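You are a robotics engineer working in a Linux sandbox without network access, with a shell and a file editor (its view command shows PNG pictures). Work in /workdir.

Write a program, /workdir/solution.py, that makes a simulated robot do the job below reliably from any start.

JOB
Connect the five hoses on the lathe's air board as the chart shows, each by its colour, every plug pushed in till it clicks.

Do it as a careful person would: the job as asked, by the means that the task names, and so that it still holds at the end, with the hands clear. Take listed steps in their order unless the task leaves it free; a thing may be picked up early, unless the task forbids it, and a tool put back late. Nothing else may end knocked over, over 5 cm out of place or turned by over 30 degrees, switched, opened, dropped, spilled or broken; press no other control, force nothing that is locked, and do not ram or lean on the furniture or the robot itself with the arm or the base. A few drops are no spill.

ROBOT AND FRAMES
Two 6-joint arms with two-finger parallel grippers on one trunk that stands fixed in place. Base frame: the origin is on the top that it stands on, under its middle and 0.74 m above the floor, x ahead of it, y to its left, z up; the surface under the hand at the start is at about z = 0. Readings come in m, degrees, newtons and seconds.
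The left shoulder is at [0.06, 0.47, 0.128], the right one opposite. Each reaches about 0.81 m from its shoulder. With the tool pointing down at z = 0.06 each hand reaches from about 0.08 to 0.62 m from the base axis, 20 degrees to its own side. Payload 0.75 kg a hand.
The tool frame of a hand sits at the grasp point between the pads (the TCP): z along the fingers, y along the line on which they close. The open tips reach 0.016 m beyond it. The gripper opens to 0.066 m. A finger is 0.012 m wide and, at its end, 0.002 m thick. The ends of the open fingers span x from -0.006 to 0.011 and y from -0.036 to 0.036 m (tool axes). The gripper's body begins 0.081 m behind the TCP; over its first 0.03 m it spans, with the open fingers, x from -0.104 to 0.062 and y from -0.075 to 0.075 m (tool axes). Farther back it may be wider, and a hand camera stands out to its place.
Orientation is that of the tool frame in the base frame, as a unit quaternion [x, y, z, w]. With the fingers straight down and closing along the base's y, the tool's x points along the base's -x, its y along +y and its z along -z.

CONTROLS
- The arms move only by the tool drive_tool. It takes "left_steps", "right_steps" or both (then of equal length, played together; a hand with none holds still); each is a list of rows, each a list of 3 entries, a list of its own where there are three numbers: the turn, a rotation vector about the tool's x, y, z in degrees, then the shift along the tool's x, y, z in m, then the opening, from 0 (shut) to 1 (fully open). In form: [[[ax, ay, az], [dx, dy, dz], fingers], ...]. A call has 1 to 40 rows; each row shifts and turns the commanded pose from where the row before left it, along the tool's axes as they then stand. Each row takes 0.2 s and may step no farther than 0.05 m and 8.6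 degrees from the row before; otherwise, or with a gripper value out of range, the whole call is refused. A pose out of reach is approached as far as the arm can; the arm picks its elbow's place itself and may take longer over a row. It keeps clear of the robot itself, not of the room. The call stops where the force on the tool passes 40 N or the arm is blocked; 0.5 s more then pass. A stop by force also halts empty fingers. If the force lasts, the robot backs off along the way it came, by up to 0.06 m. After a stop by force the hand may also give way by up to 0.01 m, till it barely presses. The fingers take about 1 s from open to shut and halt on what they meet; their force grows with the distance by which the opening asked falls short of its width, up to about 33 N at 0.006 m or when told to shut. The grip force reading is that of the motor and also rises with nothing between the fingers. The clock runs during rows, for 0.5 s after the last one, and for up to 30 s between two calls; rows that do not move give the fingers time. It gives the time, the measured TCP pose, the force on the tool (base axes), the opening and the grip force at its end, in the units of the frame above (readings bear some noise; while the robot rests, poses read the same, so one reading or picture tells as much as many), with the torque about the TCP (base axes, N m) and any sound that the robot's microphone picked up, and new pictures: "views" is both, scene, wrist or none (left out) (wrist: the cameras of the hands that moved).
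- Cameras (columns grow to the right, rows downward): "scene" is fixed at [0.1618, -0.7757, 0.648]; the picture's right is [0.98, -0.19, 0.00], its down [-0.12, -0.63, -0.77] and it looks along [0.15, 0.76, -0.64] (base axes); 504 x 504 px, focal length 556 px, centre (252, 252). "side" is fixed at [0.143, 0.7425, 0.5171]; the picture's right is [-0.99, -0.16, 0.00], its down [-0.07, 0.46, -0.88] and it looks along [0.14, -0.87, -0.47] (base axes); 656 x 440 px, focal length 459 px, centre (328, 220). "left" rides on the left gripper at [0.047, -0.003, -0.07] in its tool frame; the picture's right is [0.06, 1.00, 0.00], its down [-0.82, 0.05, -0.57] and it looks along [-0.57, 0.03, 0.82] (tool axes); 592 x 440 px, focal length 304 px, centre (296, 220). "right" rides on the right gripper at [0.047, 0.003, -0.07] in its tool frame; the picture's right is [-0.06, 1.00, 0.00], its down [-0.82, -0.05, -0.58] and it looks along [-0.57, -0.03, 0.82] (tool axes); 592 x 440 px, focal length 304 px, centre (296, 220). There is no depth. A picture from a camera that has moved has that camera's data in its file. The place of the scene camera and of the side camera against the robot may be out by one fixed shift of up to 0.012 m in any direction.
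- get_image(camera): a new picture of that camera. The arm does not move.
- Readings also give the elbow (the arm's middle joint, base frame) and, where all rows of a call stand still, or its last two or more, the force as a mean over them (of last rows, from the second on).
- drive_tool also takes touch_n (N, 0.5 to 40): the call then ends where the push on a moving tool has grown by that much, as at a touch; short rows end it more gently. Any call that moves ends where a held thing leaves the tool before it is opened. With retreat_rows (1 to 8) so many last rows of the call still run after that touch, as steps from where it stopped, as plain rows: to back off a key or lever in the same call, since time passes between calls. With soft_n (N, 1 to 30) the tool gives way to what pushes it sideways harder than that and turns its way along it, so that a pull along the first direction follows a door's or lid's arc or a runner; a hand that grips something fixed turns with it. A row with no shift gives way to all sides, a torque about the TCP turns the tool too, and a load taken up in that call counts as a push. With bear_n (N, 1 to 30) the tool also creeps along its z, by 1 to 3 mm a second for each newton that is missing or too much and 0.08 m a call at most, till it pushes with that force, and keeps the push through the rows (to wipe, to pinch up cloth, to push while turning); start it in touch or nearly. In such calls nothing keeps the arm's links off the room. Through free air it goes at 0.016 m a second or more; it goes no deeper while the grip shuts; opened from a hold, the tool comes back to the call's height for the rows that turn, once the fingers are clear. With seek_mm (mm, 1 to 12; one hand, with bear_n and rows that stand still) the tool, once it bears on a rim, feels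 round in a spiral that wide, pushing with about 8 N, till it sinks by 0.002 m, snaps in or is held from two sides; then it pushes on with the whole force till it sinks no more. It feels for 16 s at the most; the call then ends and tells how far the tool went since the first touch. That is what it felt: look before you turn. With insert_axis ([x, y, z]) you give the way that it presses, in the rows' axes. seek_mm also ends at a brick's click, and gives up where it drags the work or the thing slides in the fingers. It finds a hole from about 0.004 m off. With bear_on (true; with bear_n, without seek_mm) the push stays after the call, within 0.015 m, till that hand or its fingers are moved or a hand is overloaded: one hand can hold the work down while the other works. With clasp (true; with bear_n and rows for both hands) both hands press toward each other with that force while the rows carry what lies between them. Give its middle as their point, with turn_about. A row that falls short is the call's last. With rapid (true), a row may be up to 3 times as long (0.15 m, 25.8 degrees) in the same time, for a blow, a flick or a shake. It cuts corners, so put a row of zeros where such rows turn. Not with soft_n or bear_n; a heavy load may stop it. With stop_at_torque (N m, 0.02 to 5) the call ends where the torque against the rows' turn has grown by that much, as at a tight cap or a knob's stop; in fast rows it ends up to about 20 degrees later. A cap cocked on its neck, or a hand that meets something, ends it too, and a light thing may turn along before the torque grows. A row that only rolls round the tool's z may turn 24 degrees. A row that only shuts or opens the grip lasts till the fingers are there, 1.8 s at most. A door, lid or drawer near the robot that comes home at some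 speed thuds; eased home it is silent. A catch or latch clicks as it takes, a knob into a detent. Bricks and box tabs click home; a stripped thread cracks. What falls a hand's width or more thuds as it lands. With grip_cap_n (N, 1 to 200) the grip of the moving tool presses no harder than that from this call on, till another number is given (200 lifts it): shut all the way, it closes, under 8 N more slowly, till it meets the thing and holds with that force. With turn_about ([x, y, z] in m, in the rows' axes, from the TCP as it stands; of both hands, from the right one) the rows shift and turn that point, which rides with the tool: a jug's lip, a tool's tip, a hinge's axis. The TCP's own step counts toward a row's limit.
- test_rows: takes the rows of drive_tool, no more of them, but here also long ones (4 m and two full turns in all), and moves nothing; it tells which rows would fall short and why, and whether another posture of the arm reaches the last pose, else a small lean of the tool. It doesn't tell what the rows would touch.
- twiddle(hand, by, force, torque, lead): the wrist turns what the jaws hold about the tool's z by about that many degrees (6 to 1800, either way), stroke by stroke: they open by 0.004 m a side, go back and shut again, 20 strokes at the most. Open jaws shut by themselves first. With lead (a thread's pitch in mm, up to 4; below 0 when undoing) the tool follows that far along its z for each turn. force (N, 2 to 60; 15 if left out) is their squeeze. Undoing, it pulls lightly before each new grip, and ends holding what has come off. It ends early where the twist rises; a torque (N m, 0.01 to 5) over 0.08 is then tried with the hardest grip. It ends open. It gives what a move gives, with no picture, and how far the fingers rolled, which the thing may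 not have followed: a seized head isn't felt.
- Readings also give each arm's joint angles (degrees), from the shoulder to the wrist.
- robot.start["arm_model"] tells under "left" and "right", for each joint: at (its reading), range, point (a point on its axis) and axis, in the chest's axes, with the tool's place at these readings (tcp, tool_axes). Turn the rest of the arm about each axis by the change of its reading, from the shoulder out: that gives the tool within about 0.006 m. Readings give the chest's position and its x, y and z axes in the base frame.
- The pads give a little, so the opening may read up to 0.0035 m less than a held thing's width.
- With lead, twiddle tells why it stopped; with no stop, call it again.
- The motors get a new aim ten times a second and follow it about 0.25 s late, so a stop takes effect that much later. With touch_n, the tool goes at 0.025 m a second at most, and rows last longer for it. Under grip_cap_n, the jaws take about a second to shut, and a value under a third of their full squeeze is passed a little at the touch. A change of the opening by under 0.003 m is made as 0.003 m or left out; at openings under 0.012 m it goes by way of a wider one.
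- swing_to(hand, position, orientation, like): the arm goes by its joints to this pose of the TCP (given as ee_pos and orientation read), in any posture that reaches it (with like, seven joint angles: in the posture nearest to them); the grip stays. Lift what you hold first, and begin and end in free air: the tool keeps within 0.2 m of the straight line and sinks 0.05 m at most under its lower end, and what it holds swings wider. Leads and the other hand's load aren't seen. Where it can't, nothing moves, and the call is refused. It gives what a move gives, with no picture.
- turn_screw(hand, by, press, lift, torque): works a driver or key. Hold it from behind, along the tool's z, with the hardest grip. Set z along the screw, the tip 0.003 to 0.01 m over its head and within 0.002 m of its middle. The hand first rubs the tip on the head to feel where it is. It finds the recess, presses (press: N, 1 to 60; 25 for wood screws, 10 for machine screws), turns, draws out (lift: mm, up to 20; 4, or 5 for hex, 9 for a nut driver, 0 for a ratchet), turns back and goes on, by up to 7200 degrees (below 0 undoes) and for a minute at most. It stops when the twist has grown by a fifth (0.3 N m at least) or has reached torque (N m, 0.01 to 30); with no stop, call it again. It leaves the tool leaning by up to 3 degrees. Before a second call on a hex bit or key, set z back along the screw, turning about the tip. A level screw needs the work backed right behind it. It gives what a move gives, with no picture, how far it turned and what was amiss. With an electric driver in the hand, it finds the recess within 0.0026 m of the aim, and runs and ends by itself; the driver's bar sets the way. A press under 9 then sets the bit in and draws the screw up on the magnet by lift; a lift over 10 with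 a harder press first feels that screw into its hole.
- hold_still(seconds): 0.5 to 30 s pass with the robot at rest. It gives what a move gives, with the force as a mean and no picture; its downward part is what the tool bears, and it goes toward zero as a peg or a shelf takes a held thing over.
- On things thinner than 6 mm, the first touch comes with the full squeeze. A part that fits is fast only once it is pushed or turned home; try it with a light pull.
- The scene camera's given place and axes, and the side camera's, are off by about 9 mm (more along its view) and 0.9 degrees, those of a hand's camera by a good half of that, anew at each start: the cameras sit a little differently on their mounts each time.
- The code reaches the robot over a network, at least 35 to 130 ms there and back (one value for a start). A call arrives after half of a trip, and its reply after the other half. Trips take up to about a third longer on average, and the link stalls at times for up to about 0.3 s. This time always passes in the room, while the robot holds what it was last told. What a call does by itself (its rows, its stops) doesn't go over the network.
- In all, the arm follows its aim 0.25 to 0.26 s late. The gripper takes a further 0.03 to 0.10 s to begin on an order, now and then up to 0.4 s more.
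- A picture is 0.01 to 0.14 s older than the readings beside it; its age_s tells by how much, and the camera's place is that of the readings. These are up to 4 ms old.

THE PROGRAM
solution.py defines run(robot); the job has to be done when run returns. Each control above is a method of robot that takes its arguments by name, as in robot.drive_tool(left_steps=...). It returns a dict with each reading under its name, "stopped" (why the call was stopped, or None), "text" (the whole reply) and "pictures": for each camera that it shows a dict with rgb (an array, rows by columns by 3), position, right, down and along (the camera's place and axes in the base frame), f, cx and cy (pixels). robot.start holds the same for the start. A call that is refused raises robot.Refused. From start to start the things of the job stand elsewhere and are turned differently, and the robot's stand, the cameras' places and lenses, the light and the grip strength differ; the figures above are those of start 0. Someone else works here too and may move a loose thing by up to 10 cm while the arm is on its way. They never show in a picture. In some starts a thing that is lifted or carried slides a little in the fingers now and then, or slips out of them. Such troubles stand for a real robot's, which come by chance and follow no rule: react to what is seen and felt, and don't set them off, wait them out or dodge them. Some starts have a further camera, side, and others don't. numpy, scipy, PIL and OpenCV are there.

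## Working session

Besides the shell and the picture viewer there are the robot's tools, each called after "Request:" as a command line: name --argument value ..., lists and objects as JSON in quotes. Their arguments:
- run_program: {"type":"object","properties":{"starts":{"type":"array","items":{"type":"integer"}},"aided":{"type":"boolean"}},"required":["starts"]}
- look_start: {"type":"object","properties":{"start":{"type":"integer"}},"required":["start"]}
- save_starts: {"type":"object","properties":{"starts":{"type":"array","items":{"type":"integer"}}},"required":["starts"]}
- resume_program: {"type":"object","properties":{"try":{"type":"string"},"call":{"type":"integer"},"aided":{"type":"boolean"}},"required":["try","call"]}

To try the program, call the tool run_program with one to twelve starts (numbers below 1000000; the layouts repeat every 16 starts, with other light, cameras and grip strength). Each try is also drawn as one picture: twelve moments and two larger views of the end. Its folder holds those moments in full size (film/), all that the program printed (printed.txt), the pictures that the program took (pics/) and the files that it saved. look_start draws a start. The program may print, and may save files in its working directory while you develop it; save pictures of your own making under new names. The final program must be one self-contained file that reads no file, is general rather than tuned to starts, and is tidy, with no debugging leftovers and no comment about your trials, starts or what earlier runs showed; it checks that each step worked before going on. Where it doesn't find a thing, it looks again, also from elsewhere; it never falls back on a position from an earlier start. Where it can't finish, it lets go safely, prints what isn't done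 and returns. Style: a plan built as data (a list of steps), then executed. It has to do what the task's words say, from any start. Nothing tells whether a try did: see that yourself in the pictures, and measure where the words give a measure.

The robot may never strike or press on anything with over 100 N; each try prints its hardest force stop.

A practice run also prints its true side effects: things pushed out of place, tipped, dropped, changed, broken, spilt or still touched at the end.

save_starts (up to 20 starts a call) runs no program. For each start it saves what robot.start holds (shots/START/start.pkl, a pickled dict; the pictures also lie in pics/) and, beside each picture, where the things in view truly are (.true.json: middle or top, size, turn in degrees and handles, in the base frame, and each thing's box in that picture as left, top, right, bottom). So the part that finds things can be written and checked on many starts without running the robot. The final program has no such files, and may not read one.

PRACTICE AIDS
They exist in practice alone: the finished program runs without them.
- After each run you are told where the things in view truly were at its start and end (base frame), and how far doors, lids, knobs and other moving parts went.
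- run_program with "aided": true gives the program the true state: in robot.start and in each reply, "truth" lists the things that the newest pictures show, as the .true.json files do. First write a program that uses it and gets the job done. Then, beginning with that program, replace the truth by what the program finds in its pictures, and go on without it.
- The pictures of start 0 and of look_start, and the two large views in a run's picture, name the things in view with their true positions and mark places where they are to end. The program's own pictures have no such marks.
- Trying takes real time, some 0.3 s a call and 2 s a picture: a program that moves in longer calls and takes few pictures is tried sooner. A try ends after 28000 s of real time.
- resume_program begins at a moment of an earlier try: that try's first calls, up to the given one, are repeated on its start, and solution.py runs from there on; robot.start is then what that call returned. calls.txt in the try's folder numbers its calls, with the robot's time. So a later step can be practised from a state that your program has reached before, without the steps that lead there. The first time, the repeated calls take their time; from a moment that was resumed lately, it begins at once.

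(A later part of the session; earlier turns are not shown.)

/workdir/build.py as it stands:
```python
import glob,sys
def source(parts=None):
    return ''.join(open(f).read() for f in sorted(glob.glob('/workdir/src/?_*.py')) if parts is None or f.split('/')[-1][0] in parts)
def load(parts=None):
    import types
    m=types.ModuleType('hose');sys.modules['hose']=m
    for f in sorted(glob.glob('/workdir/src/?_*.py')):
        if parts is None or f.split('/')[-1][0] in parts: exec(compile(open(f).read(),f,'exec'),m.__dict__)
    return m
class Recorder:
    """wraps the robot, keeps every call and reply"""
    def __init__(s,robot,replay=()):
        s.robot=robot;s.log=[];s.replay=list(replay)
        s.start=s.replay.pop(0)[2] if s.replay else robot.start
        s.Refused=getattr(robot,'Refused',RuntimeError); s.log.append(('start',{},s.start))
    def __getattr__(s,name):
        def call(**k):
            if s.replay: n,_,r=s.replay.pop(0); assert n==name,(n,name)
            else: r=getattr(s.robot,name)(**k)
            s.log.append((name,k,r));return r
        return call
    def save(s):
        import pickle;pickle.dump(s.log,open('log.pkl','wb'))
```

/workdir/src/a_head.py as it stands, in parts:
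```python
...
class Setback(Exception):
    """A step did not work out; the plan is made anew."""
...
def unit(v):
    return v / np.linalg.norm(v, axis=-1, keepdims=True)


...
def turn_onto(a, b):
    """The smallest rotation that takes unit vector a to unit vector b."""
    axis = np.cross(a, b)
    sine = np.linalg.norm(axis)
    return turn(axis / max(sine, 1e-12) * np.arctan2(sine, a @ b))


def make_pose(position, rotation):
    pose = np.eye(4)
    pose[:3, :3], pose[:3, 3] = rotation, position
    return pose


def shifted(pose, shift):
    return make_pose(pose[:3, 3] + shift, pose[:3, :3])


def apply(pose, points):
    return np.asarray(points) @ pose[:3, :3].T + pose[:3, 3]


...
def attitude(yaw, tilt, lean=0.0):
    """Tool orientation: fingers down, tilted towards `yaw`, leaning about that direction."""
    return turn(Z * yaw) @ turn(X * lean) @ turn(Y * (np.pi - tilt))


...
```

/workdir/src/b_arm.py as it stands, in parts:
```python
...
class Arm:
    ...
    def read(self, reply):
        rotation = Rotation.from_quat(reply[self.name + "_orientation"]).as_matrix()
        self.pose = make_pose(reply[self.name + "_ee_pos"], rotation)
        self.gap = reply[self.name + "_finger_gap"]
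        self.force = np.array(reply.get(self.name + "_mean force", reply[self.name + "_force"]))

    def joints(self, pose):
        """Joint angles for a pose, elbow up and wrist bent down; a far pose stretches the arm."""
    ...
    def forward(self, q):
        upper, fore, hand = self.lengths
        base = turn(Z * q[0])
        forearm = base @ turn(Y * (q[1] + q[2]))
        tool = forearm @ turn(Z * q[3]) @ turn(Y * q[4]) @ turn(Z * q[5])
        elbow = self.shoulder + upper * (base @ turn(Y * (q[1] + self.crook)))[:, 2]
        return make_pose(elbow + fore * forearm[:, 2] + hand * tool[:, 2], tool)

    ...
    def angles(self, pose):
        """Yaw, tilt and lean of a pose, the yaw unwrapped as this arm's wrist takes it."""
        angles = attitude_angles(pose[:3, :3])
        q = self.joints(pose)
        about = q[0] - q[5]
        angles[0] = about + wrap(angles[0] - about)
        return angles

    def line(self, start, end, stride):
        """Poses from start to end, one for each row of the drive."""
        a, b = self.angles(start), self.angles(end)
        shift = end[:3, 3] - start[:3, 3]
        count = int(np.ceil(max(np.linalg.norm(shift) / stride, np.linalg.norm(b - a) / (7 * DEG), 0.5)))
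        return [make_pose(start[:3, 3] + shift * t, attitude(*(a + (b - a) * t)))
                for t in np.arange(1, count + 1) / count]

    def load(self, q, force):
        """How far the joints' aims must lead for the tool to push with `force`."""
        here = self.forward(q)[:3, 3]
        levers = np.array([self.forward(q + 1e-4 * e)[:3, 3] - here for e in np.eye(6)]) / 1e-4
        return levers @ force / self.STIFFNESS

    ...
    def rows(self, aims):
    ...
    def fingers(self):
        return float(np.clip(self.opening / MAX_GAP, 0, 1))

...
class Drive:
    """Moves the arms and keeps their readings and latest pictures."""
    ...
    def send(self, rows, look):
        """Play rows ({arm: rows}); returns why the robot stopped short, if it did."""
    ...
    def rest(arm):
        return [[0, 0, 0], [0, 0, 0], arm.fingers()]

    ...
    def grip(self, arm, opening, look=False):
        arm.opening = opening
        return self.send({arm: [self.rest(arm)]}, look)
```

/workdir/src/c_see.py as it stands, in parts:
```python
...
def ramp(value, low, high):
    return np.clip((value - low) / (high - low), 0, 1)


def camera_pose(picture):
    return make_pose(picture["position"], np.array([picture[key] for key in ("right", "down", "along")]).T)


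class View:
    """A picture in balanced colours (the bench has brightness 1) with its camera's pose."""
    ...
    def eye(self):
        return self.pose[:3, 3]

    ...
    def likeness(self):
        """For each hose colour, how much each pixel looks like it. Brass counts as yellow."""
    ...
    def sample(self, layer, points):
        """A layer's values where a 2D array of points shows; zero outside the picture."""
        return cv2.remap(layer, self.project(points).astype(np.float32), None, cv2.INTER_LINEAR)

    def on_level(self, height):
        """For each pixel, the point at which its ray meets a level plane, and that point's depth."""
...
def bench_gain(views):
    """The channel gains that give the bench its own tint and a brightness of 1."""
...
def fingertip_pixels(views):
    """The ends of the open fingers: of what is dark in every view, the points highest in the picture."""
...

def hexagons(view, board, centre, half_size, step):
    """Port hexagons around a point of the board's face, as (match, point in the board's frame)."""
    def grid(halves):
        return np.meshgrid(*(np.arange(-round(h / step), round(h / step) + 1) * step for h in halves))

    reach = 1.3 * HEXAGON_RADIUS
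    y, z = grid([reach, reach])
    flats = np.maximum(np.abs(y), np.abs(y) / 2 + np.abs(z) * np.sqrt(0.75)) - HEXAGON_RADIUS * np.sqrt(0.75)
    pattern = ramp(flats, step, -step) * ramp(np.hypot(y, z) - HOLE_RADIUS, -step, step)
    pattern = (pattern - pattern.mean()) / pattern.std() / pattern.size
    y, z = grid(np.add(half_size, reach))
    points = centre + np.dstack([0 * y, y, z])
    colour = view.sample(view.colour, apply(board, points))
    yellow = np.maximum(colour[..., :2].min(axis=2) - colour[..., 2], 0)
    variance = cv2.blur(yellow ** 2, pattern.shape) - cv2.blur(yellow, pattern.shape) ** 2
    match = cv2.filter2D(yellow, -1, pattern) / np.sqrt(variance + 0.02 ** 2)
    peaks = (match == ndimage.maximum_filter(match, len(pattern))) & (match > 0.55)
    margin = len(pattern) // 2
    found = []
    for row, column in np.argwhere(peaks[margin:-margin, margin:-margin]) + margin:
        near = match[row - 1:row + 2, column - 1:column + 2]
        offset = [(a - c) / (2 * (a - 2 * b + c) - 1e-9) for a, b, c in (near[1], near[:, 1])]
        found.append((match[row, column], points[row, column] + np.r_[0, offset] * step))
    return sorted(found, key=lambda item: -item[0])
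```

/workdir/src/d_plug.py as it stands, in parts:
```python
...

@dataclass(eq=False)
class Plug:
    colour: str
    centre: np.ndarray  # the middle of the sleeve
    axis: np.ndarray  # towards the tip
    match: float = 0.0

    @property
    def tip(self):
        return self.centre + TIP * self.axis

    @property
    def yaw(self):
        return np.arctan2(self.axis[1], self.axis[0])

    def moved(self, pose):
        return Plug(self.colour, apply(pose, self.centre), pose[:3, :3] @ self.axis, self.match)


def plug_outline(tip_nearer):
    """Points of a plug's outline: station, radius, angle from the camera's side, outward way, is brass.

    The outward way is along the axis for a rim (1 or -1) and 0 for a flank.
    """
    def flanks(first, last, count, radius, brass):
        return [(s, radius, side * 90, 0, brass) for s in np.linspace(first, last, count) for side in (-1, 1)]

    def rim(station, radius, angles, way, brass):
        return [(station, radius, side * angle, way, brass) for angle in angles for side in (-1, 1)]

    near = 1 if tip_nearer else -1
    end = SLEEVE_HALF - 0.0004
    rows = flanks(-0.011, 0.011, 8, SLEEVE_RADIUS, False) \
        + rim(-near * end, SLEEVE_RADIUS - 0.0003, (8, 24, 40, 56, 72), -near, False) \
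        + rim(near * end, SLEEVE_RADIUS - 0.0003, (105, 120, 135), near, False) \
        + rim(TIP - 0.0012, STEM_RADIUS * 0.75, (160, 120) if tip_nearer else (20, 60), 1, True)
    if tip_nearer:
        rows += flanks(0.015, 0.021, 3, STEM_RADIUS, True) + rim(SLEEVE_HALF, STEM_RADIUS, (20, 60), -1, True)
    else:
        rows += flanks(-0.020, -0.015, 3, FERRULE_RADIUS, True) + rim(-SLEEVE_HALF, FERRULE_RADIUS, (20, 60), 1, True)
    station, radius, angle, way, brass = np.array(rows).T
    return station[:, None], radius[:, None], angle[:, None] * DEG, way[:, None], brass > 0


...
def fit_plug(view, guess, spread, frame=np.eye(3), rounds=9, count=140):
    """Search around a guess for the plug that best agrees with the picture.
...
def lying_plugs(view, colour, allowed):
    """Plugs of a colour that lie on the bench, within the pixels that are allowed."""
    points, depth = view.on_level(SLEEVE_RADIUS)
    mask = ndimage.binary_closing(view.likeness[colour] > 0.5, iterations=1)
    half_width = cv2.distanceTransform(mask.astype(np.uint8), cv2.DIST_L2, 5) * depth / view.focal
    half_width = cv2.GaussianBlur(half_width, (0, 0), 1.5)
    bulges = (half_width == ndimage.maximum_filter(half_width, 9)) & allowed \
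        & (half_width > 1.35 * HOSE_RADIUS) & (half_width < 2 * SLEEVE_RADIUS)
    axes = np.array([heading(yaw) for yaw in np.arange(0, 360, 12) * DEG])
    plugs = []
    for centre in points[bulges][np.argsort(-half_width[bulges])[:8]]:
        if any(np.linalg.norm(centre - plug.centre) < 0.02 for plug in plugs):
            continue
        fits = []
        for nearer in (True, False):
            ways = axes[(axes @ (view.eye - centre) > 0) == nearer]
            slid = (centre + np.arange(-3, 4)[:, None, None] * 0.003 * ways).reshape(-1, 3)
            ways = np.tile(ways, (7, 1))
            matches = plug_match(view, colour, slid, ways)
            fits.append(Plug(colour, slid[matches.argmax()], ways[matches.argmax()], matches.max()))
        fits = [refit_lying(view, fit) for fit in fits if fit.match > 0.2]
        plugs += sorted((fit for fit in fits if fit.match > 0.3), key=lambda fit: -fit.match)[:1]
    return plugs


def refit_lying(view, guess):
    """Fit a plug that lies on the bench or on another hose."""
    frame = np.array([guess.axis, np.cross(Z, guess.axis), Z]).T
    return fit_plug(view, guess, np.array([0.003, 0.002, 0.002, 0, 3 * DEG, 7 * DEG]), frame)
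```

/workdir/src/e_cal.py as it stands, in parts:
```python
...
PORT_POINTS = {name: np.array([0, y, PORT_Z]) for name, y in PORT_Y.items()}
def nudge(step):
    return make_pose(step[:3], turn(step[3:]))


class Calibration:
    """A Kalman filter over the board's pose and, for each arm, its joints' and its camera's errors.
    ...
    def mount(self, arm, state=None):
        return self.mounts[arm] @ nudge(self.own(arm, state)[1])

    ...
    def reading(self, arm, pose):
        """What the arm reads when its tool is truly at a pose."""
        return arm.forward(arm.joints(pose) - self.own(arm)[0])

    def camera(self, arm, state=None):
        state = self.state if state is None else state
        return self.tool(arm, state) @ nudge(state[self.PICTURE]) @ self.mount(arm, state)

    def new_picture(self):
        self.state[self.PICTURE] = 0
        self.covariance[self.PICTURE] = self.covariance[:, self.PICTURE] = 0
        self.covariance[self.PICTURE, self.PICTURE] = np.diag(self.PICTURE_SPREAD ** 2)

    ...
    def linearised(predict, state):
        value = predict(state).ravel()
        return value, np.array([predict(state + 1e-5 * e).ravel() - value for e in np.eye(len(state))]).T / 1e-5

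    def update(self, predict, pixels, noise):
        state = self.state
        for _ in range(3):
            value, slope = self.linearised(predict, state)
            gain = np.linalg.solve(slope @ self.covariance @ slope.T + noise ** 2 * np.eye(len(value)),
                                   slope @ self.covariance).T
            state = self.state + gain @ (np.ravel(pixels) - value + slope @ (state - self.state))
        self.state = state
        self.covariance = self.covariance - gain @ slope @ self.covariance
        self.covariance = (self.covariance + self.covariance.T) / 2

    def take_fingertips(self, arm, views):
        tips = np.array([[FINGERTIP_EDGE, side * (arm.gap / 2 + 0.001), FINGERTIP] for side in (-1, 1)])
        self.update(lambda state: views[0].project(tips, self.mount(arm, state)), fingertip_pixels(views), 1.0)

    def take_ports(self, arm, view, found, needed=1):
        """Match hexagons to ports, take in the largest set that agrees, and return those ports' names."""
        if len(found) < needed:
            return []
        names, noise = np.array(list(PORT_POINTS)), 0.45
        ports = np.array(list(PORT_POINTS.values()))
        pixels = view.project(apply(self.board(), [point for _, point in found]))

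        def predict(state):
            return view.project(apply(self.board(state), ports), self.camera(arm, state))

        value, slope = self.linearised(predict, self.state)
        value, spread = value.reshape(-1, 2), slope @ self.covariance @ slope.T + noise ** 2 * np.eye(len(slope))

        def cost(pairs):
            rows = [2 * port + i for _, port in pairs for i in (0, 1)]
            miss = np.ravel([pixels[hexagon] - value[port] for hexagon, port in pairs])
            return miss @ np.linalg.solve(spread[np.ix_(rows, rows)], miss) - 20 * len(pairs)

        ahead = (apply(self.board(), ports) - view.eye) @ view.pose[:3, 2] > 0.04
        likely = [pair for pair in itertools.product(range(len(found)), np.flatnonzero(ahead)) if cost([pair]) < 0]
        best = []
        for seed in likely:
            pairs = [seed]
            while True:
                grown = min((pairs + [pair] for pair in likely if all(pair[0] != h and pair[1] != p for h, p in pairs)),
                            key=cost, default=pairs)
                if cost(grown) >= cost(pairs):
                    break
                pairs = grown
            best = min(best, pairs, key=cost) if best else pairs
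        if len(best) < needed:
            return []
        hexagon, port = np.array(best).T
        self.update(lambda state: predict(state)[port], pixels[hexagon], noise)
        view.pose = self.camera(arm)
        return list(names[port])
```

```bash
cd /workdir; python3 - <<'E'
s=open('src/d_plug.py').read()
s=s.replace("""flanks(-0.020, -0.015, 3, FERRULE_RADIUS, True) + rim(-SLEEVE_HALF, FERRULE_RADIUS, (20, 60), 1, True)""","""flanks(-0.019, -0.017, 2, 0.88 * FERRULE_RADIUS, True) \\
            + rim(-SLEEVE_HALF, FERRULE_RADIUS, (15, 45, 75), 1, True)""")
s=s.replace("if fit.match > 0.3)","if fit.match > GOOD_MATCH)")
s=s.replace("@dataclass(eq=False)\nclass Plug","GOOD_MATCH = 0.42\n\n\n@dataclass(eq=False)\nclass Plug")
s=s.replace("""    def moved(self, pose):""","""    @property
    def frame(self):
        across = unit(np.cross(Z, self.axis))
        return np.array([self.axis, across, np.cross(self.axis, across)]).T

    def moved(self, pose):""")
s=s.replace("""    frame = np.array([guess.axis, np.cross(Z, guess.axis), Z]).T
    return fit_plug(view, guess, np.array([0.003, 0.002, 0.002, 0, 3 * DEG, 7 * DEG]), frame)""","""    return fit_plug(view, guess, np.array([0.003, 0.002, 0.0025, 0, 3 * DEG, 7 * DEG]), guess.frame)""")
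open('src/d_plug.py','w').write(s)

s=open('src/c_see.py').read()
a=s.index('def hexagons');s=s[:a]+'''def hexagons(view, board, centre, half_size, step, plugged=False):
    """Port hexagons around a point of the board's face, as (match, point in the board's frame).

    Of a plugged port only the part above and beside the stem is compared.
    """
    def grid(halves):
        return np.meshgrid(*(np.arange(-round(h / step), round(h / step) + 1) * step for h in halves))

    reach = 1.3 * HEXAGON_RADIUS
    y, z = grid([reach, reach])
    flats = np.maximum(np.abs(y), np.abs(y) / 2 + np.abs(z) * np.sqrt(0.75)) - HEXAGON_RADIUS * np.sqrt(0.75)
    pattern = ramp(flats, step, -step) * ramp(np.hypot(y, z) - HOLE_RADIUS, -step, step)
    weight = 1.0 * ((z > 0) & (np.hypot(y, z) > 1.3 * HOLE_RADIUS) if plugged else np.ones(y.shape))
    weight /= weight.sum()
    pattern -= np.sum(weight * pattern)
    pattern *= weight / np.sqrt(np.sum(weight * pattern ** 2))

    y, z = grid(np.add(half_size, reach))
    points = centre + np.dstack([0 * y, y, z])
    colour = view.sample(view.colour, apply(board, points))
    yellow = np.maximum(colour[..., :2].min(axis=2) - colour[..., 2], 0)
    variance = cv2.filter2D(yellow ** 2, -1, weight) - cv2.filter2D(yellow, -1, weight) ** 2
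    match = cv2.filter2D(yellow, -1, pattern) / np.sqrt(variance + 0.02 ** 2)
    peaks = (match == ndimage.maximum_filter(match, len(pattern))) & (match > 0.65)
    margin = len(pattern) // 2
    found = []
    for row, column in np.argwhere(peaks[margin:-margin, margin:-margin]) + margin:
        near = match[row - 1:row + 2, column - 1:column + 2]
        offset = [(a - c) / (2 * (a - 2 * b + c) - 1e-9) for a, b, c in (near[1], near[:, 1])]
        found.append((match[row, column], points[row, column] + np.r_[0, offset] * step))
    return sorted(found, key=lambda item: -item[0])
'''
open('src/c_see.py','w').write(s)

s=open('src/e_cal.py').read()
s=s.replace("""        state = self.state
        for _ in range(3):
            value, slope = self.linearised(predict, state)
            gain = np.linalg.solve(slope @ self.covariance @ slope.T + noise ** 2 * np.eye(len(value)),
                                   slope @ self.covariance).T
""","""        state, noise = self.state, np.diag(np.repeat(noise, 2) ** 2)
        for _ in range(3):
            value, slope = self.linearised(predict, state)
            gain = np.linalg.solve(slope @ self.covariance @ slope.T + noise, slope @ self.covariance).T
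""")
s=s.replace("fingertip_pixels(views), 1.0)","fingertip_pixels(views), [1, 1])")
s=s.replace("""        names, noise = np.array(list(PORT_POINTS)), 0.45
""","""        names = np.array(list(PORT_POINTS))
        noise = np.array([0.4 + 12 * max(0, 0.88 - match) for match, _ in found])
""")
s=s.replace("slope @ self.covariance @ slope.T + noise ** 2 * np.eye(len(slope))","slope @ self.covariance @ slope.T")
s=s.replace("""            return miss @ np.linalg.solve(spread[np.ix_(rows, rows)], miss) - 20 * len(pairs)""","""            scatter = np.diag([noise[hexagon] ** 2 for hexagon, _ in pairs for _ in (0, 1)])
            return miss @ np.linalg.solve(spread[np.ix_(rows, rows)] + scatter, miss) - 20 * len(pairs)""")
s=s.replace("pixels[hexagon], noise)","pixels[hexagon], noise[hexagon])")
open('src/e_cal.py','w').write(s)

s=open('src/b_arm.py').read()
s+='''
    def relax(self, arm):
        """Stop pushing: aim at where the arm is."""
        aim = arm.forward(arm.joints(arm.pose) + arm.sag)
        return self.send({arm: arm.rows(arm.line(arm.aim, aim, 0.006))}, False)
'''
open('src/b_arm.py','w').write(s)
E
cat > src/f_bench.py <<'E'


# ---------------------------------------------------------------- the bench

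# Upright parts of the robot: x, y, radius, height.
POSTS = [(0.0, 0.0, 0.05, 1.0)] + [(0.06, y, radius, height) for y in (-0.47, 0.47)
                                   for radius, height in ((0.11, 0.025), (0.075, 0.2))]
# The board's blocks, the fittings on them and the chart, as two corners in the board's frame.
BLOCKS = np.array([[[-0.002, -0.33, 0], [0.2, 0.33, 0.091]],
                   [[0.005, -0.33, 0], [0.2, 0.33, 0.14]],
                   [[0.11, -0.4, 0], [0.4, 0.4, 0.5]]])


def gripper_points(opening):
    """Points on the gripper's outline, in the tool frame."""
    half = opening / 2
    corners = [(-0.004, 0.008, half + 0.002, 0.016), (-0.012, 0.016, half + 0.014, -0.015),
               (-0.018, 0.022, half + 0.020, -0.035), (-0.024, 0.028, half + 0.028, -0.058),
               (-0.020, 0.025, 0.077, -0.072), (-0.020, 0.025, 0.077, -0.105), (0.040, 0.062, 0.012, -0.075),
               (-0.104, -0.075, 0.022, -0.085), (-0.125, -0.075, 0.022, -0.125), (-0.035, 0.035, 0.035, -0.16)]
    return np.array([(x, side * y, z) for low, high, y, z in corners for x in (low, high) for side in (-1, 1)])


class Bench:
    """What lies on the bench and what stands on it, as seen in some views."""

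    CELL = 0.0025
    GRID = np.dstack(np.meshgrid(np.arange(-0.06, 0.6, CELL), np.arange(-0.6, 0.6, CELL), HOSE_RADIUS))

    def __init__(self, board, plugged):
        self.board = board
        self.seats = np.array([apply(board, PORT_POINTS[name] - X * back)
                               for name in plugged for back in (0.015, 0.035, 0.055)]).reshape(-1, 3)
        self.plugs = []
        self.hoses = {colour: np.empty((0, 3)) for colour in CHART}

    def clearance(self, points):
        """Each point's distance from the board, the plugs in it and the robot's posts."""
        local = apply(np.linalg.inv(self.board), points)
        distances = [np.max(np.maximum(low - local, local - high), axis=-1) for low, high in BLOCKS]
        distances += [np.maximum(np.hypot(points[..., 0] - x, points[..., 1] - y) - radius, points[..., 2] - height)
                      for x, y, radius, height in POSTS]
        return np.min(distances, axis=0)

    def fits(self, pose, opening):
        points = apply(pose, gripper_points(opening))
        seats = np.linalg.norm(points[:, None] - self.seats, axis=2).min(initial=1)
        return self.clearance(points).min() > 0.004 and seats > 0.016 and points[4:, 2].min() > 0.008

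    def is_free(self, view, points):
        """Whether points of the bench are near enough to be seen well and not on the board or the robot."""
        return (self.clearance(points) > 0.001) & (points[..., 0] > -0.06) \
            & (points[..., 0] < self.board[0, 3] + 0.07) & (np.linalg.norm(points - view.eye, axis=-1) < 0.55)

    def take_in(self, view):
        free = self.is_free(view, self.GRID)
        for colour in CHART:
            cells = ndimage.binary_opening(view.sample(view.likeness[colour], self.GRID) > 0.55, np.ones((2, 2)))
            cells &= ~ndimage.maximum_filter(ndimage.minimum_filter(cells, 13), 21)
            self.hoses[colour] = np.concatenate([self.hoses[colour], self.GRID[cells & free]])
        allowed = self.is_free(view, view.on_level(SLEEVE_RADIUS)[0])
        seats = unit(self.seats - view.eye)
        for colour in CHART:
            self.plugs += [plug for plug in lying_plugs(view, colour, allowed)
                           if np.all(seats @ unit(plug.centre - view.eye) < np.cos(3 * DEG))]
        self.plugs.sort(key=lambda plug: -plug.match)
        self.plugs = [plug for i, plug in enumerate(self.plugs) if not any(
            better.colour == plug.colour and np.linalg.norm(better.centre - plug.centre) < 0.04
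            for better in self.plugs[:i])]

    def loose(self, colour):
        return [plug for plug in self.plugs if plug.colour == colour][:2]

    def room(self, plug, reach=0.011):
        """How far from a plug's axis the nearest other thing lies, within `reach` of its middle."""
        room = 0.03
        for colour, points in self.hoses.items():
            along, across, _ = np.abs((points - plug.centre) @ plug.frame).T
            itself = across < (0.016 if colour == plug.colour else 0.008 * (colour == "yellow") * (along > 0.007))
            near = np.sort(across[(along < reach) & ~itself])
            room = min([room, *near[3:4]])
        return room
E
cat > src/g_plan.py <<'E'


# ---------------------------------------------------------------- choosing what to do

HELD_AT = np.array([0.0, 0.0, 0.0105])  # where the sleeve is held, in the tool frame
TILTS = np.array([20, 12, 28, 35]) * DEG
LEANS = np.array([0, 10, -10, 20, -20, 28, -28]) * DEG
LOOK_DISTANCE = 0.032  # from a plug's tip to its port when both are looked at
TETHER = HOSE_LENGTH - 0.01
COLOUR_OF = {port: colour for colour, ports in CHART.items() for port in ports}


@dataclass(eq=False)
class Task:
    """One plug, the arm that takes it, how it is held and where it goes."""
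    arm: Arm
    plug: Plug
    port: str
    tilt: float = TILTS[0]
    lean: float = 0.0
    port_lean: float = 0.0
    opening: float = 0.03
    cost: float = 0.0
    held: Plug = None  # the plug in the tool frame


def grasp_pose(plug, tilt, lean):
    rotation = attitude(plug.yaw, tilt, lean)
    return make_pose(plug.centre - 0.002 * plug.axis - rotation @ HELD_AT, rotation)


def as_grasped(colour, tilt):
    axis = attitude(0, tilt).T @ X
    return Plug(colour, HELD_AT + 0.002 * axis, axis)


def port_pose(board, port, held, lean, distance):
    """The tool pose that has a held plug on a port's axis, its tip at a distance from the face."""
    rotation = attitude(0, TILTS[0], lean)
    rotation = turn_onto(rotation @ held.axis, X) @ rotation
    return board @ make_pose(PORT_POINTS[port] - distance * X - rotation @ held.tip, rotation)


def other_port(port):
    return next(name for name in CHART[COLOUR_OF[port]] if name != port)


def strain(arm, poses):
    """A cost for working near the limits of an arm; infinite beyond them."""
    margin = min(arm.margin(pose) for pose in poses)
    return np.inf if margin < 3 * DEG else ramp(margin, 20 * DEG, 0) ** 2


def grasp_cost(bench, arm, plug, tilt, lean, opening):
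    pose = grasp_pose(plug, tilt, lean)
    if not bench.fits(pose, opening):
        return np.inf
    return strain(arm, [pose, shifted(pose, 0.09 * Z)]) + (lean / (20 * DEG)) ** 2 + abs(tilt - TILTS[0]) / (25 * DEG)


def port_cost(bench, arm, port, tilt, lean):
    seated, before = (port_pose(bench.board, port, as_grasped("", tilt), lean, distance)
                      for distance in (-SEAT_DEPTH, LOOK_DISTANCE))
    return strain(arm, [seated, shifted(before, 0.06 * Z)]) + 0.5 * (lean / (20 * DEG)) ** 2


def best_task(bench, arms, plug, port, second_end, opening, failures):
    """The easiest way to take a plug to a port, or None."""
    tasks = []
    for arm, tilt in itertools.product(arms, TILTS):
        at_port, port_lean = min((port_cost(bench, arm, port, tilt, lean), lean) for lean in LEANS[:5])
        if at_port == np.inf:
            continue
        at_plug, lean = min((grasp_cost(bench, arm, plug, tilt, lean, opening), lean) for lean in LEANS)
        if at_plug == np.inf:
            continue
        seated = port_pose(bench.board, port, as_grasped("", tilt), port_lean, 0)
        swing = arm.angles(seated)[0] - arm.angles(grasp_pose(plug, tilt, lean))[0]
        if second_end:
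            bend = plug.yaw % (2 * np.pi) + swing
            awkward = 2.5 * ((bend < np.pi) != (PORT_Y[port] > PORT_Y[other_port(port)]))
        else:
            awkward = 3 * ramp(abs(swing), 120 * DEG, 270 * DEG)
        failed = sum(arm is old.arm and np.linalg.norm(old.plug.centre - plug.centre) < 0.02
                     and old.plug.colour == plug.colour for old in failures)
        tasks.append(Task(arm, plug, port, tilt, lean, port_lean, opening, at_port + at_plug + awkward + 2 * failed))
    return min(tasks, key=lambda task: task.cost, default=None)


def trailing_cost(bench, arms, plug, port):
    """How hard the hose's other end is likely to be once this one is in its port."""
    others = [other for other in bench.loose(plug.colour) if other is not plug]
    end = others[0] if others else Plug(plug.colour, plug.centre - (HOSE_LENGTH + 0.04) * plug.axis, -plug.axis)
    anchor = apply(bench.board, [-0.06, PORT_Y[port], SLEEVE_RADIUS])
    distance = np.linalg.norm(end.centre - anchor)
    if distance > TETHER:
        way = unit(end.centre - anchor)
        end = Plug(end.colour, anchor + TETHER * way, way)
    task = best_task(bench, arms, end, other_port(port), True, 0.024, [])
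    return 1.5 * ramp(distance, 0.25, 0.1) + (min(task.cost, 4) if task else 4)


def opening_for(room):
    return np.clip(2 * room - 0.008, 0.021, 0.032)


def choose_task(bench, arms, plugged, failures):
    """The best plug to connect next, or None if no plug can be taken as it lies."""
    tasks = []
    for port in PORT_Y.keys() - plugged:
        second_end = other_port(port) in plugged
        for plug in bench.loose(COLOUR_OF[port]):
            room = bench.room(plug)
            if room < MIN_ROOM:
                continue
            task = best_task(bench, arms, plug, port, second_end, opening_for(room), failures)
            if task:
                task.cost += 1.5 * ramp(room, 0.022, MIN_ROOM) + 1.5 * (bench.room(plug, 0.035) < SLEEVE_RADIUS) \
                    + 3 * ramp(plug.match, 0.58, GOOD_MATCH)
                task.cost += -1 if second_end else trailing_cost(bench, arms, plug, port) \
                    + 4 * (bench.board[0, 3] - plug.centre[0])
                tasks.append(task)
    return min(tasks, key=lambda task: (task.cost, task.port), default=None)
E
sed -i 's/^TETHER = HOSE_LENGTH - 0.01/TETHER = HOSE_LENGTH - 0.03\nMIN_ROOM = 0.012  # from a plug'"'"'s axis to the nearest hose, for a finger to fit between/' src/g_plan.py
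cat > src/h_job.py <<'E'


# ---------------------------------------------------------------- doing it

TRAVEL_HEIGHT = 0.21


def log(*words):
    pass


class Job:
    """The steps of the job, and what is known so far."""

    def __init__(self, robot):
        self.drive = Drive(robot)
        self.arms = self.drive.arms
        self.calibration = Calibration(self.arms, self.drive.pictures)
        self.gains = {}
        self.plugged = set()
        self.failures = []
        self.bench = None

    @property
    def board(self):
        return self.calibration.board()

    def tool(self, arm):
        return self.calibration.tool(arm)

    def move(self, routes, **options):
        """Take arms through true poses ({arm: poses})."""
        trouble = self.drive.move({arm: [self.calibration.reading(arm, pose) for pose in poses]
                                   for arm, poses in routes.items()}, **options)
        if trouble and options.get("free", True):
            raise Setback(f"the arm stopped short: {trouble}")
        return trouble

    def view(self, arm, needed=1):
        """The hand camera's latest picture; the open ports in it refine the calibration."""
        self.calibration.new_picture()
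        view = View(self.drive.pictures[arm.name], self.calibration.camera(arm), self.gains[arm])
        found = hexagons(view, self.board, PORT_Z * Z, (0.35, 0.02 if needed == 1 else 0.06), 0.0008)
        ports = self.calibration.take_ports(arm, view, found, needed, self.plugged)
        return view, ports

    def above(self, arm):
        """A pose straight above the tool from which it can travel."""
        tool = self.tool(arm)
        return next((pose for pose in (shifted(tool, max(0, height - tool[2, 3]) * Z)
                                       for height in np.arange(TRAVEL_HEIGHT, 0.1, -0.02))
                     if arm.margin(pose) > 0), shifted(tool, 0.05 * Z))

    def parked(self, arm):
        return make_pose([0.25, 0.42 * arm.side, 0.25], attitude(0, 0))

    def station(self, arm, x, y, z, tilt):
        return make_pose([x, y * arm.side - 0.035, z], attitude(0, tilt * DEG))

    def find_board(self):
        """Balance the cameras' colours, find the fingertips in them, and find the board."""
        looks = []
        for station in ((0.17, 0.235, 0.22, -25), (0.17, 0.15, 0.22, -5), (0.17, 0.235, 0.22, 8)):
            self.move({arm: [self.station(arm, *station)] for arm in self.arms})
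            looks.append({arm: (self.drive.pictures[arm.name], arm.pose) for arm in self.arms})
        for arm in self.arms:
            pictures = [look[arm][0] for look in looks]
            self.gains[arm] = bench_gain([View(picture, camera_pose(picture)) for picture in pictures])
            views = [View(picture, camera_pose(picture), self.gains[arm]) for picture in pictures]
            self.calibration.take_fingertips(arm, views)
        views = [View(picture, camera_pose(picture), self.gains[arm])
                 for look in looks[1:] for arm, (picture, _) in look.items()]

        def evidence(x):
            return sum(match - 0.7 for view in views
                       for match, _ in hexagons(view, make_pose(x * X, np.eye(3)), PORT_Z * Z, (0.45, 0.06), 0.0015))

        self.calibration.state[:2] = max(np.arange(0.26, 0.58, 0.02), key=evidence), -0.05
        unsure = set(self.arms)
        for y, tilt in ((0.235, 8), (0.15, 8), (0.2, 18), (0.28, 0)):
            self.move({arm: [self.station(arm, self.board[0, 3] - 0.26, y, 0.2, tilt)] for arm in self.arms})
            unsure -= {arm for arm in self.arms[::-1] if self.view(arm, 4 if arm in unsure else 1)[1]}
            if not unsure and y < 0.2:
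                return
        if unsure:
            raise Setback("the board was not found")

    def survey(self, thorough=False):
        """Look over the bench with both hands; a thorough survey also looks from other places."""
        face = self.board[0, 3]
        stations = [(face - 0.17, 0.235, 0.22, 16), (face - 0.17, 0.235, 0.25, -8), (face - 0.15, 0.235, 0.25, -34)]
        if thorough:
            stations += [(face - 0.15, 0.15, 0.2, -20), (face - 0.1, 0.15, 0.2, 0), (face - 0.1, 0.36, 0.2, 0),
                         (face - 0.1, 0.36, 0.22, -25)]
        views = []
        for station in stations:
            for arm in self.arms:
                arm.opening = MAX_GAP
            self.move({arm: [self.above(arm)] * (self.tool(arm)[2, 3] < 0.18) + [self.station(arm, *station)]
                       for arm in self.arms})
            views += [self.view(arm)[0] for arm in self.arms]
        self.bench = Bench(self.board, self.plugged)
        for view in views:
            self.bench.take_in(view)

    def approach(self, task):
        """Come down over the plug in steps, finding it anew at each."""
        arm = task.arm
        idle = next(other for other in self.arms if other is not arm)
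        arm.opening = 0.045
        for attempt in range(3):
            hover = shifted(grasp_pose(task.plug, task.tilt, task.lean), 0.085 * Z)
            steep = shifted(grasp_pose(task.plug, task.tilt - 18 * DEG, task.lean), 0.085 * Z)
            if arm.margin(steep) > 0 and self.bench.fits(steep, arm.opening):
                hover = steep
            lifted = shifted(hover, 0.06 * Z)
            route = [lifted] * bool(attempt == 0 and arm.margin(lifted) > 0) + [hover]
            self.move({arm: route, **({idle: [self.parked(idle)]} if attempt == 0 else {})})
            near = Bench(self.board, self.plugged)
            near.take_in(self.view(arm)[0])
            seen = min(near.loose(task.plug.colour), default=None,
                       key=lambda plug: np.linalg.norm(plug.tip - task.plug.tip))
            if seen is None or np.linalg.norm(seen.tip - task.plug.tip) > 0.025:
                raise Setback(f"the {task.plug.colour} plug is no longer where it was seen")
            moved, task.plug = np.linalg.norm(seen.tip - task.plug.tip), seen
            log("hover", moved, seen.centre, seen.axis, seen.match, near.room(seen))
            if moved < 0.012:
                break
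        room = near.room(task.plug)
        if room < MIN_ROOM - 0.002:
            raise Setback(f"a hose lies against the {task.plug.colour} plug")
        task.opening = arm.opening = min(opening_for(room), 0.032 - 0.02 * abs(task.lean))

    def grasp(self, task):
        arm = task.arm
        for _ in range(3):
            pose = grasp_pose(task.plug, task.tilt, task.lean)
            self.move({arm: [shifted(pose, 0.028 * Z)]}, stride=0.02)
            seen = refit_lying(self.view(arm)[0], task.plug)
            log("close", seen.centre, seen.axis, seen.match)
            if seen.match < 0.8 * GOOD_MATCH:
                raise Setback(f"the {task.plug.colour} plug is no longer under the hand")
            moved, task.plug = np.linalg.norm(seen.tip - task.plug.tip), seen
            if moved < 0.004:
                break
        pose = grasp_pose(task.plug, task.tilt, task.lean)
        pose = shifted(pose, -0.002 * Z)
        self.move({arm: [shifted(pose, 0.012 * Z), pose]}, stride=0.008, look=False, free=False)
        log("down", self.tool(arm)[:3, 3] - pose[:3, 3], arm.force)
        self.drive.grip(arm, 0)
        if not 0.0115 < arm.gap < 0.016:
            raise Setback(f"the fingers did not close on the {task.plug.colour} sleeve")
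        task.held = as_grasped(task.plug.colour, task.tilt)

    def look_at_held(self, task):
        """Find the plug in the fingers; returns the ports that show beside it."""
        arm = task.arm
        view, ports = self.view(arm)
        view.pose = self.calibration.mount(arm)
        for widen in (1, 2.5):
            spread = np.array([0.003 * widen, 0.0006, 0.002 * widen, 0, 3 * DEG * widen, 1.5 * DEG])
            across = np.cross(task.held.axis, Y)
            held = fit_plug(view, task.held, spread, np.array([task.held.axis, Y, across]).T, rounds=12, count=200)
            if held.match > GOOD_MATCH:
                break
        log("held", held.centre, held.axis, held.match, arm.gap, ports)
        if arm.gap < 0.0115 or held.match < 0.7 * GOOD_MATCH:
            raise Setback(f"the {task.plug.colour} plug has slipped")
        task.held = held
        return ports

    def at_port(self, task, distance):
        return port_pose(self.board, task.port, task.held, task.port_lean, distance)

    def look_pose(self, task):
        """Before the port, so that the camera sees it between the fingers."""
        pose = self.at_port(task, LOOK_DISTANCE)
        return shifted(pose, pose[:3, 1] * 0.6 * self.calibration.mount(task.arm)[1, 3])

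    def carry(self, task):
        arm = task.arm
        lifted = shifted(self.tool(arm), 0.075 * Z)
        back = min(0, self.board[0, 3] - 0.1 - lifted[0, 3])
        route = [shifted(lifted, -0.035 * Z), shifted(lifted, back * X)]
        self.move({arm: route + [shifted(self.at_port(task, 0.065), 0.04 * Z)]}, stride=0.03)
        self.look_at_held(task)

    def align(self, task):
        """Look at plug and port together until a further look changes nothing."""
        arm = task.arm
        for _ in range(5):
            if arm.margin(self.at_port(task, -SEAT_DEPTH)) < 0 or np.abs(task.held.centre - HELD_AT).max() > 0.014:
                raise Setback(f"the {task.plug.colour} plug sits badly in the fingers")
            before = self.look_pose(task)
            self.move({arm: [before]}, stride=0.015)
            ports = self.look_at_held(task)
            after, tool = self.look_pose(task), self.tool(arm)
            off = np.linalg.norm(apply(after, task.held.tip) - apply(tool, task.held.tip))
            log("align", off, self.calibration.state[self.calibration.PICTURE])
            if task.port in ports and off < 0.003:
                return
        if task.port not in ports:
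            raise Setback(f"port {task.port} cannot be seen")

    def tip_offset(self, task):
        """The held plug's tip, from the port, in the board's axes."""
        tip = apply(self.calibration.tool_in_picture(task.arm), task.held.tip)
        return apply(np.linalg.inv(self.board), tip) - PORT_POINTS[task.port]

    def insert(self, task):
        arm = task.arm
        for attempt in range(5):
            self.align(task)
            undo = np.linalg.inv(nudge(self.calibration.state[self.calibration.PICTURE]))
            for distance in (0.012, 0.006, 0.003):
                self.move({arm: [self.at_port(task, distance) @ undo]}, stride=0.008, look=False)
                log("near", self.tip_offset(task))
            self.move({arm: [self.at_port(task, 0.002 - SEAT_DEPTH) @ undo]}, stride=0.003, look=False, free=False)
            log("in", self.tip_offset(task), arm.force)
            self.push(arm, self.at_port(task, -SEAT_DEPTH) @ undo, 22)
            log("pushed", self.tip_offset(task), arm.force)
            self.drive.send({arm: [self.drive.rest(arm)]}, True)
            self.look_at_held(task)
            log("seen", self.tip_offset(task))
            if self.tip_offset(task)[0] > 0.003:
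                return
            self.move({arm: [shifted(self.tool(arm), -0.015 * self.board[:3, 0])]}, stride=0.008, look=False, free=False)
        raise Setback(f"the {task.plug.colour} plug does not enter port {task.port}")

    def push(self, arm, pose, force):
        trouble = self.move({arm: [pose] * 6}, look=False, free=False, force=force * self.board[:3, 0])
        log("push", arm.force, trouble)
        self.drive.relax(arm)

    def release(self, task):
        self.drive.grip(task.arm, 0.028)
        task.held = None
        self.plugged.add(task.port)
        tool = self.tool(task.arm)
        self.move({task.arm: [shifted(tool, -0.03 * tool[:3, 2])]}, stride=0.015, look=False)

    def depth_in_port(self, task):
        """How deep the plug is in its port, seen from above; None if it is not there."""
        arm, port = task.arm, PORT_POINTS[task.port]
        arm.opening = MAX_GAP
        for back, tilt in ((0.04, 8), (0.06, 18), (0.03, 3)):
            pose = self.board @ make_pose(port + [-back, 0, 0.06], attitude(0, tilt * DEG, task.port_lean))
            self.move({arm: [pose]}, stride=0.025)
            view, _ = self.view(arm)
            found = hexagons(view, self.board, port, (0.005, 0.005), 0.0004, plugged=True)
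            if not found:
                continue
            board = self.board @ make_pose(found[0][1], np.eye(3))
            guess = Plug(COLOUR_OF[task.port], (SEAT_DEPTH - 0.002 - TIP) * X, X).moved(board)
            plug = fit_plug(view, guess, np.array([0.003, 0.0005, 0.0002, 0, 1 * DEG, 2 * DEG]), guess.frame, rounds=12)
            depth = apply(np.linalg.inv(board), plug.centre)[0] + TIP
            log("depth", task.port, depth, plug.match, found[0][0], found[0][1] - port)
            if plug.match > GOOD_MATCH:
                return depth
        return None

    def check(self, task):
        for force in (26, 30, 34, None):
            depth = self.depth_in_port(task)
            if depth is None:
                self.plugged.discard(task.port)
                raise Setback(f"port {task.port} is empty")
            if depth > SEAT_DEPTH - 0.0015:
                return
            if force:
                self.press_home(task, depth, force)
        raise Setback(f"the plug in port {task.port} does not go home")

    def press_home(self, task, depth, force):
        """Close the fingers loosely behind the sleeve and push on its shoulder."""
        arm = task.arm
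        held = as_grasped("", task.tilt)
        held.centre = held.centre + 0.019 * held.axis - 0.004 * Z
        behind = port_pose(self.board, task.port, held, task.port_lean, 0.003 - depth)
        arm.opening = 0.026
        self.move({arm: [shifted(behind, -0.03 * behind[:3, 2])]}, stride=0.02, look=False)
        self.move({arm: [behind]}, stride=0.008, look=False, free=False)
        self.drive.grip(arm, 0.0095)
        self.push(arm, port_pose(self.board, task.port, held, task.port_lean, -SEAT_DEPTH), force)
        self.release(task)

    def let_go(self, task):
        """Lay down whatever the hand holds and lift the hand clear."""
        arm = task.arm
        if arm.opening < 0.01 and arm.gap > 0.003:
            tool = self.tool(arm)
            if tool[2, 3] > 0.035:
                over = shifted(tool, min(0, self.board[0, 3] - 0.15 - tool[0, 3]) * X)
                self.move({arm: [over, shifted(over, (0.024 - over[2, 3]) * Z)]}, stride=0.02, look=False, free=False)
        self.drive.grip(arm, max(arm.opening, 0.028))
        self.move({arm: [shifted(self.tool(arm), 0.05 * Z)]}, stride=0.02, look=False, free=False)
        task.held = None

    def withdraw(self):
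        self.move({arm: [self.above(arm), self.parked(arm)] for arm in self.arms}, look=False, free=False)


def run(robot):
    job = Job(robot)
    job.find_board()
    for _ in range(22):
        if len(job.plugged) == len(PORT_Y):
            break
        job.survey()
        task = choose_task(job.bench, job.arms, job.plugged, job.failures)
        if task is None:
            job.survey(True)
            task = choose_task(job.bench, job.arms, job.plugged, job.failures)
        log("bench", [(p.colour, p.centre, round(p.yaw / DEG), p.match, job.bench.room(p)) for p in job.bench.plugs])
        if task is None:
            break
        log("task", task.arm.name, task.port, task.plug.centre, task.tilt / DEG, task.lean / DEG, task.port_lean / DEG, task.cost)
        try:
            for step in (job.approach, job.grasp, job.carry, job.insert, job.release, job.check):
                step(task)
        except Setback as setback:
            log("SETBACK", setback)
            job.failures.append(task)
            job.let_go(task)
    job.withdraw()
    log("left", PORT_Y.keys() - job.plugged)
E
python3 - <<'E'
s=open('/workdir/src/e_cal.py').read()
s=s.replace("def take_ports(self, arm, view, found, needed=1):","def take_ports(self, arm, view, found, needed, plugged):")
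s=s.replace("""        likely = [pair for pair in itertools.product(range(len(found)), np.flatnonzero(ahead)) if cost([pair]) < 0]""","""        showing = np.flatnonzero(ahead & ~np.isin(names, list(plugged)))
        likely = [pair for pair in itertools.product(range(len(found)), showing) if cost([pair]) < 0]""")
s=s.replace("""    def camera(self, arm, state=None):
        state = self.state if state is None else state
        return self.tool(arm, state) @ nudge(state[self.PICTURE]) @ self.mount(arm, state)
""","""    def tool_in_picture(self, arm, state=None):
        return self.tool(arm, state) @ nudge((self.state if state is None else state)[self.PICTURE])

    def camera(self, arm, state=None):
        return self.tool_in_picture(arm, state) @ self.mount(arm, state)
""")
open('/workdir/src/e_cal.py','w').write(s)
E
cat > devrun.py <<'E'
"""dev wrapper: runs the src parts with logging and a recorder"""
import build,numpy as np,traceback,pickle,cv2,os
def fmt(w):
    if isinstance(w,np.ndarray) and w.dtype.kind=='f':
        return '('+' '.join('%.1f'%x for x in (w*1000 if np.abs(w).max()<=1.001 else w))+')'
    if isinstance(w,(float,np.floating)): return '%.4f'%w if abs(w)<.1 else '%.2f'%w
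    if isinstance(w,(list,tuple,set)): return '['+' '.join(map(fmt,w))+']'
    return str(w)
class Rec(build.Recorder):
    def save(s):
        out=[]
        for n,k,r in s.log:
            r=dict(r);r.pop('text',None)
            r['pictures']={c:{**p,'rgb':cv2.imencode('.png',p['rgb'])[1]} for c,p in r.get('pictures',{}).items() if c in('left','right')}
            out.append((n,k,r))
        pickle.dump(out,open('log.pkl','wb'))
def readlog(f):
    L=pickle.load(open(f,'rb'))
    for n,k,r in L:
        for p in r.get('pictures',{}).values():
            if p['rgb'].ndim<3: p['rgb']=cv2.imdecode(p['rgb'],1)
    return L
def go(robot,replay=(),main=None):
    H=build.load();R=Rec(robot,replay);out=open('o.txt','w')
    open('src.py','w').write(build.source())
    def log(*w):
        print(len(R.log)-1,*map(fmt,w),file=out,flush=True)
    H.log=log
    try: (main or (lambda H,R:H.run(R)))(H,R)
    except Exception: traceback.print_exc(file=out);out.flush();raise
    finally: R.save()
E
cat > solution.py <<'E'
import sys; sys.path.insert(0,'/workdir')
import devrun
def run(robot): devrun.go(robot)
E
python3 -c "import build;build.load()"; df -h /workdir | tail -1
```

```text
/dev/vda        252G  2.0G   80G   3% /
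```

Request:
run_program --starts '[0]' --aided true

```text
start 0: the program crashed; ended at 9 s after 5 calls; force stops 0; side effects: none; picture: runs/013_start0/film.png
truly, at the start (base frame, m): blue hose middle [0.181, 0.119, 0.004]; blue hose plug middle [0.181, 0.29, 0.007], turned -127.0 degrees; blue hose plug middle [0.181, -0.052, 0.007], turned -114.0 degrees; yellow hose middle [0.293, 0.143, 0.004]; yellow hose plug middle [0.313, 0.312, 0.007], turned -128.0 degrees; yellow hose plug middle [0.273, -0.027, 0.007], turned -132.0 degrees; white hose middle [0.345, -0.07, 0.004]; white hose plug middle [0.306, 0.096, 0.007], turned -110.0 degrees; white hose plug middle [0.385, -0.237, 0.007], turned -108.0 degrees; red hose middle [0.179, -0.213, 0.004]; red hose plug middle [0.139, -0.047, 0.007], turned -115.0 degrees; red hose plug middle [0.219, -0.379, 0.007], turned -105.0 degrees; green hose middle [0.263, -0.239, 0.004]; green hose plug middle [0.233, -0.07, 0.007], turned -114.0 degrees; green hose plug middle [0.293, -0.407, 0.007], turned -112.0 degrees; hose chart middle [0.644, -0.06, 0.193], turned -90.0 degrees
truly, at the end (base frame, m): blue hose middle [0.181, 0.119, 0.004]; blue hose plug middle [0.181, 0.29, 0.007], turned -127.0 degrees; blue hose plug middle [0.181, -0.052, 0.007], turned -114.0 degrees; yellow hose middle [0.293, 0.143, 0.004]; yellow hose plug middle [0.313, 0.312, 0.007], turned -128.0 degrees; yellow hose plug middle [0.273, -0.027, 0.007], turned -132.0 degrees; white hose middle [0.345, -0.07, 0.004]; white hose plug middle [0.306, 0.096, 0.007], turned -110.0 degrees; white hose plug middle [0.385, -0.237, 0.007], turned -108.0 degrees; red hose middle [0.179, -0.213, 0.004]; red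 hose plug middle [0.139, -0.047, 0.007], turned -115.0 degrees; red hose plug middle [0.219, -0.379, 0.007], turned -105.0 degrees; green hose middle [0.263, -0.239, 0.004]; green hose plug middle [0.233, -0.07, 0.007], turned -114.0 degrees; green hose plug middle [0.293, -0.407, 0.007], turned -112.0 degrees
Traceback (most recent call last):
  File "solution.py", line 3, in run
    def run(robot): devrun.go(robot)
                    ~~~~~~~~~^^^^^^^
  File "/workdir/devrun.py", line 29, in go
    try: (main or (lambda H,R:H.run(R)))(H,R)
         ~~~~~~~~~~~~~~~~~~~~~~~~~~~~~~~^^^^^
  File "/workdir/devrun.py", line 29, in <lambda>
    try: (main or (lambda H,R:H.run(R)))(H,R)
                              ~~~~~^^^
  File "/workdir/src/h_job.py", line 309, in run
    job.survey()
    ~~~~~~~~~~^^
  File "/workdir/src/h_job.py", line 99, in survey
    self.move({arm: [self.above(arm)] * (self.tool(arm)[2, 3] < 0.18) + [self.station(arm, *station)]
                    ~~~~~~~~~~~~~~~~~~^~~~~~~~~~~~~~~~~~~~~~~~~~~~~~~
TypeError: can't multiply sequence by non-int of type 'numpy.bool'
```

```bash
cd /workdir; sed -i 's/\[self.above(arm)\] \* (self.tool(arm)\[2, 3\] < 0.18)/[self.above(arm)] * bool(self.tool(arm)[2, 3] < 0.18)/' src/h_job.py
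```

```text
(no output)
```

Request:
run_program --starts '[0]' --aided true

```text
start 0: the program ran to its end; ended at 457 s after 244 calls; force stops 2, the hardest at 40 N; side effects: none; picture: runs/014_start0/film.png
truly, at the start (base frame, m): blue hose middle [0.181, 0.119, 0.004]; blue hose plug middle [0.181, 0.29, 0.007], turned -127.0 degrees; blue hose plug middle [0.181, -0.052, 0.007], turned -114.0 degrees; yellow hose middle [0.293, 0.143, 0.004]; yellow hose plug middle [0.313, 0.312, 0.007], turned -128.0 degrees; yellow hose plug middle [0.273, -0.027, 0.007], turned -132.0 degrees; white hose middle [0.345, -0.07, 0.004]; white hose plug middle [0.306, 0.096, 0.007], turned -110.0 degrees; white hose plug middle [0.385, -0.237, 0.007], turned -108.0 degrees; red hose middle [0.179, -0.213, 0.004]; red hose plug middle [0.139, -0.047, 0.007], turned -115.0 degrees; red hose plug middle [0.219, -0.379, 0.007], turned -105.0 degrees; green hose middle [0.263, -0.239, 0.004]; green hose plug middle [0.233, -0.07, 0.007], turned -114.0 degrees; green hose plug middle [0.293, -0.407, 0.007], turned -112.0 degrees; hose chart middle [0.644, -0.06, 0.193], turned -90.0 degrees
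truly, at the end (base frame, m): blue hose middle [0.33, 0.155, 0.038]; blue hose plug middle [0.416, 0.23, 0.045], turned 120.0 degrees; blue hose plug middle [0.416, 0.075, 0.046], turned 98.0 degrees; yellow hose middle [0.328, 0.09, 0.036]; yellow hose plug middle [0.416, 0.15, 0.046], turned 91.0 degrees; yellow hose plug middle [0.417, 0.025, 0.046], turned -64.0 degrees; white hose middle [0.345, -0.07, 0.004]; white hose plug middle [0.306, 0.096, 0.007], turned -110.0 degrees; white hose plug middle [0.385, -0.237, 0.007], turned -108.0 degrees; red hose middle [0.33, -0.209, 0.04]; red hose plug middle [0.418, -0.145, 0.046], turned -120.0 degrees; red hose plug middle [0.417, -0.28, 0.047], turned 96.0 degrees; green hose middle [0.33, -0.27, 0.037]; green hose plug middle [0.415, -0.195, 0.047], turned 60.0 degrees; green hose plug middle [0.415, -0.35, 0.045], turned -3.0 degrees; black filter knob middle [0.1, 0.71, 0.159], turned -90.0 degrees
```

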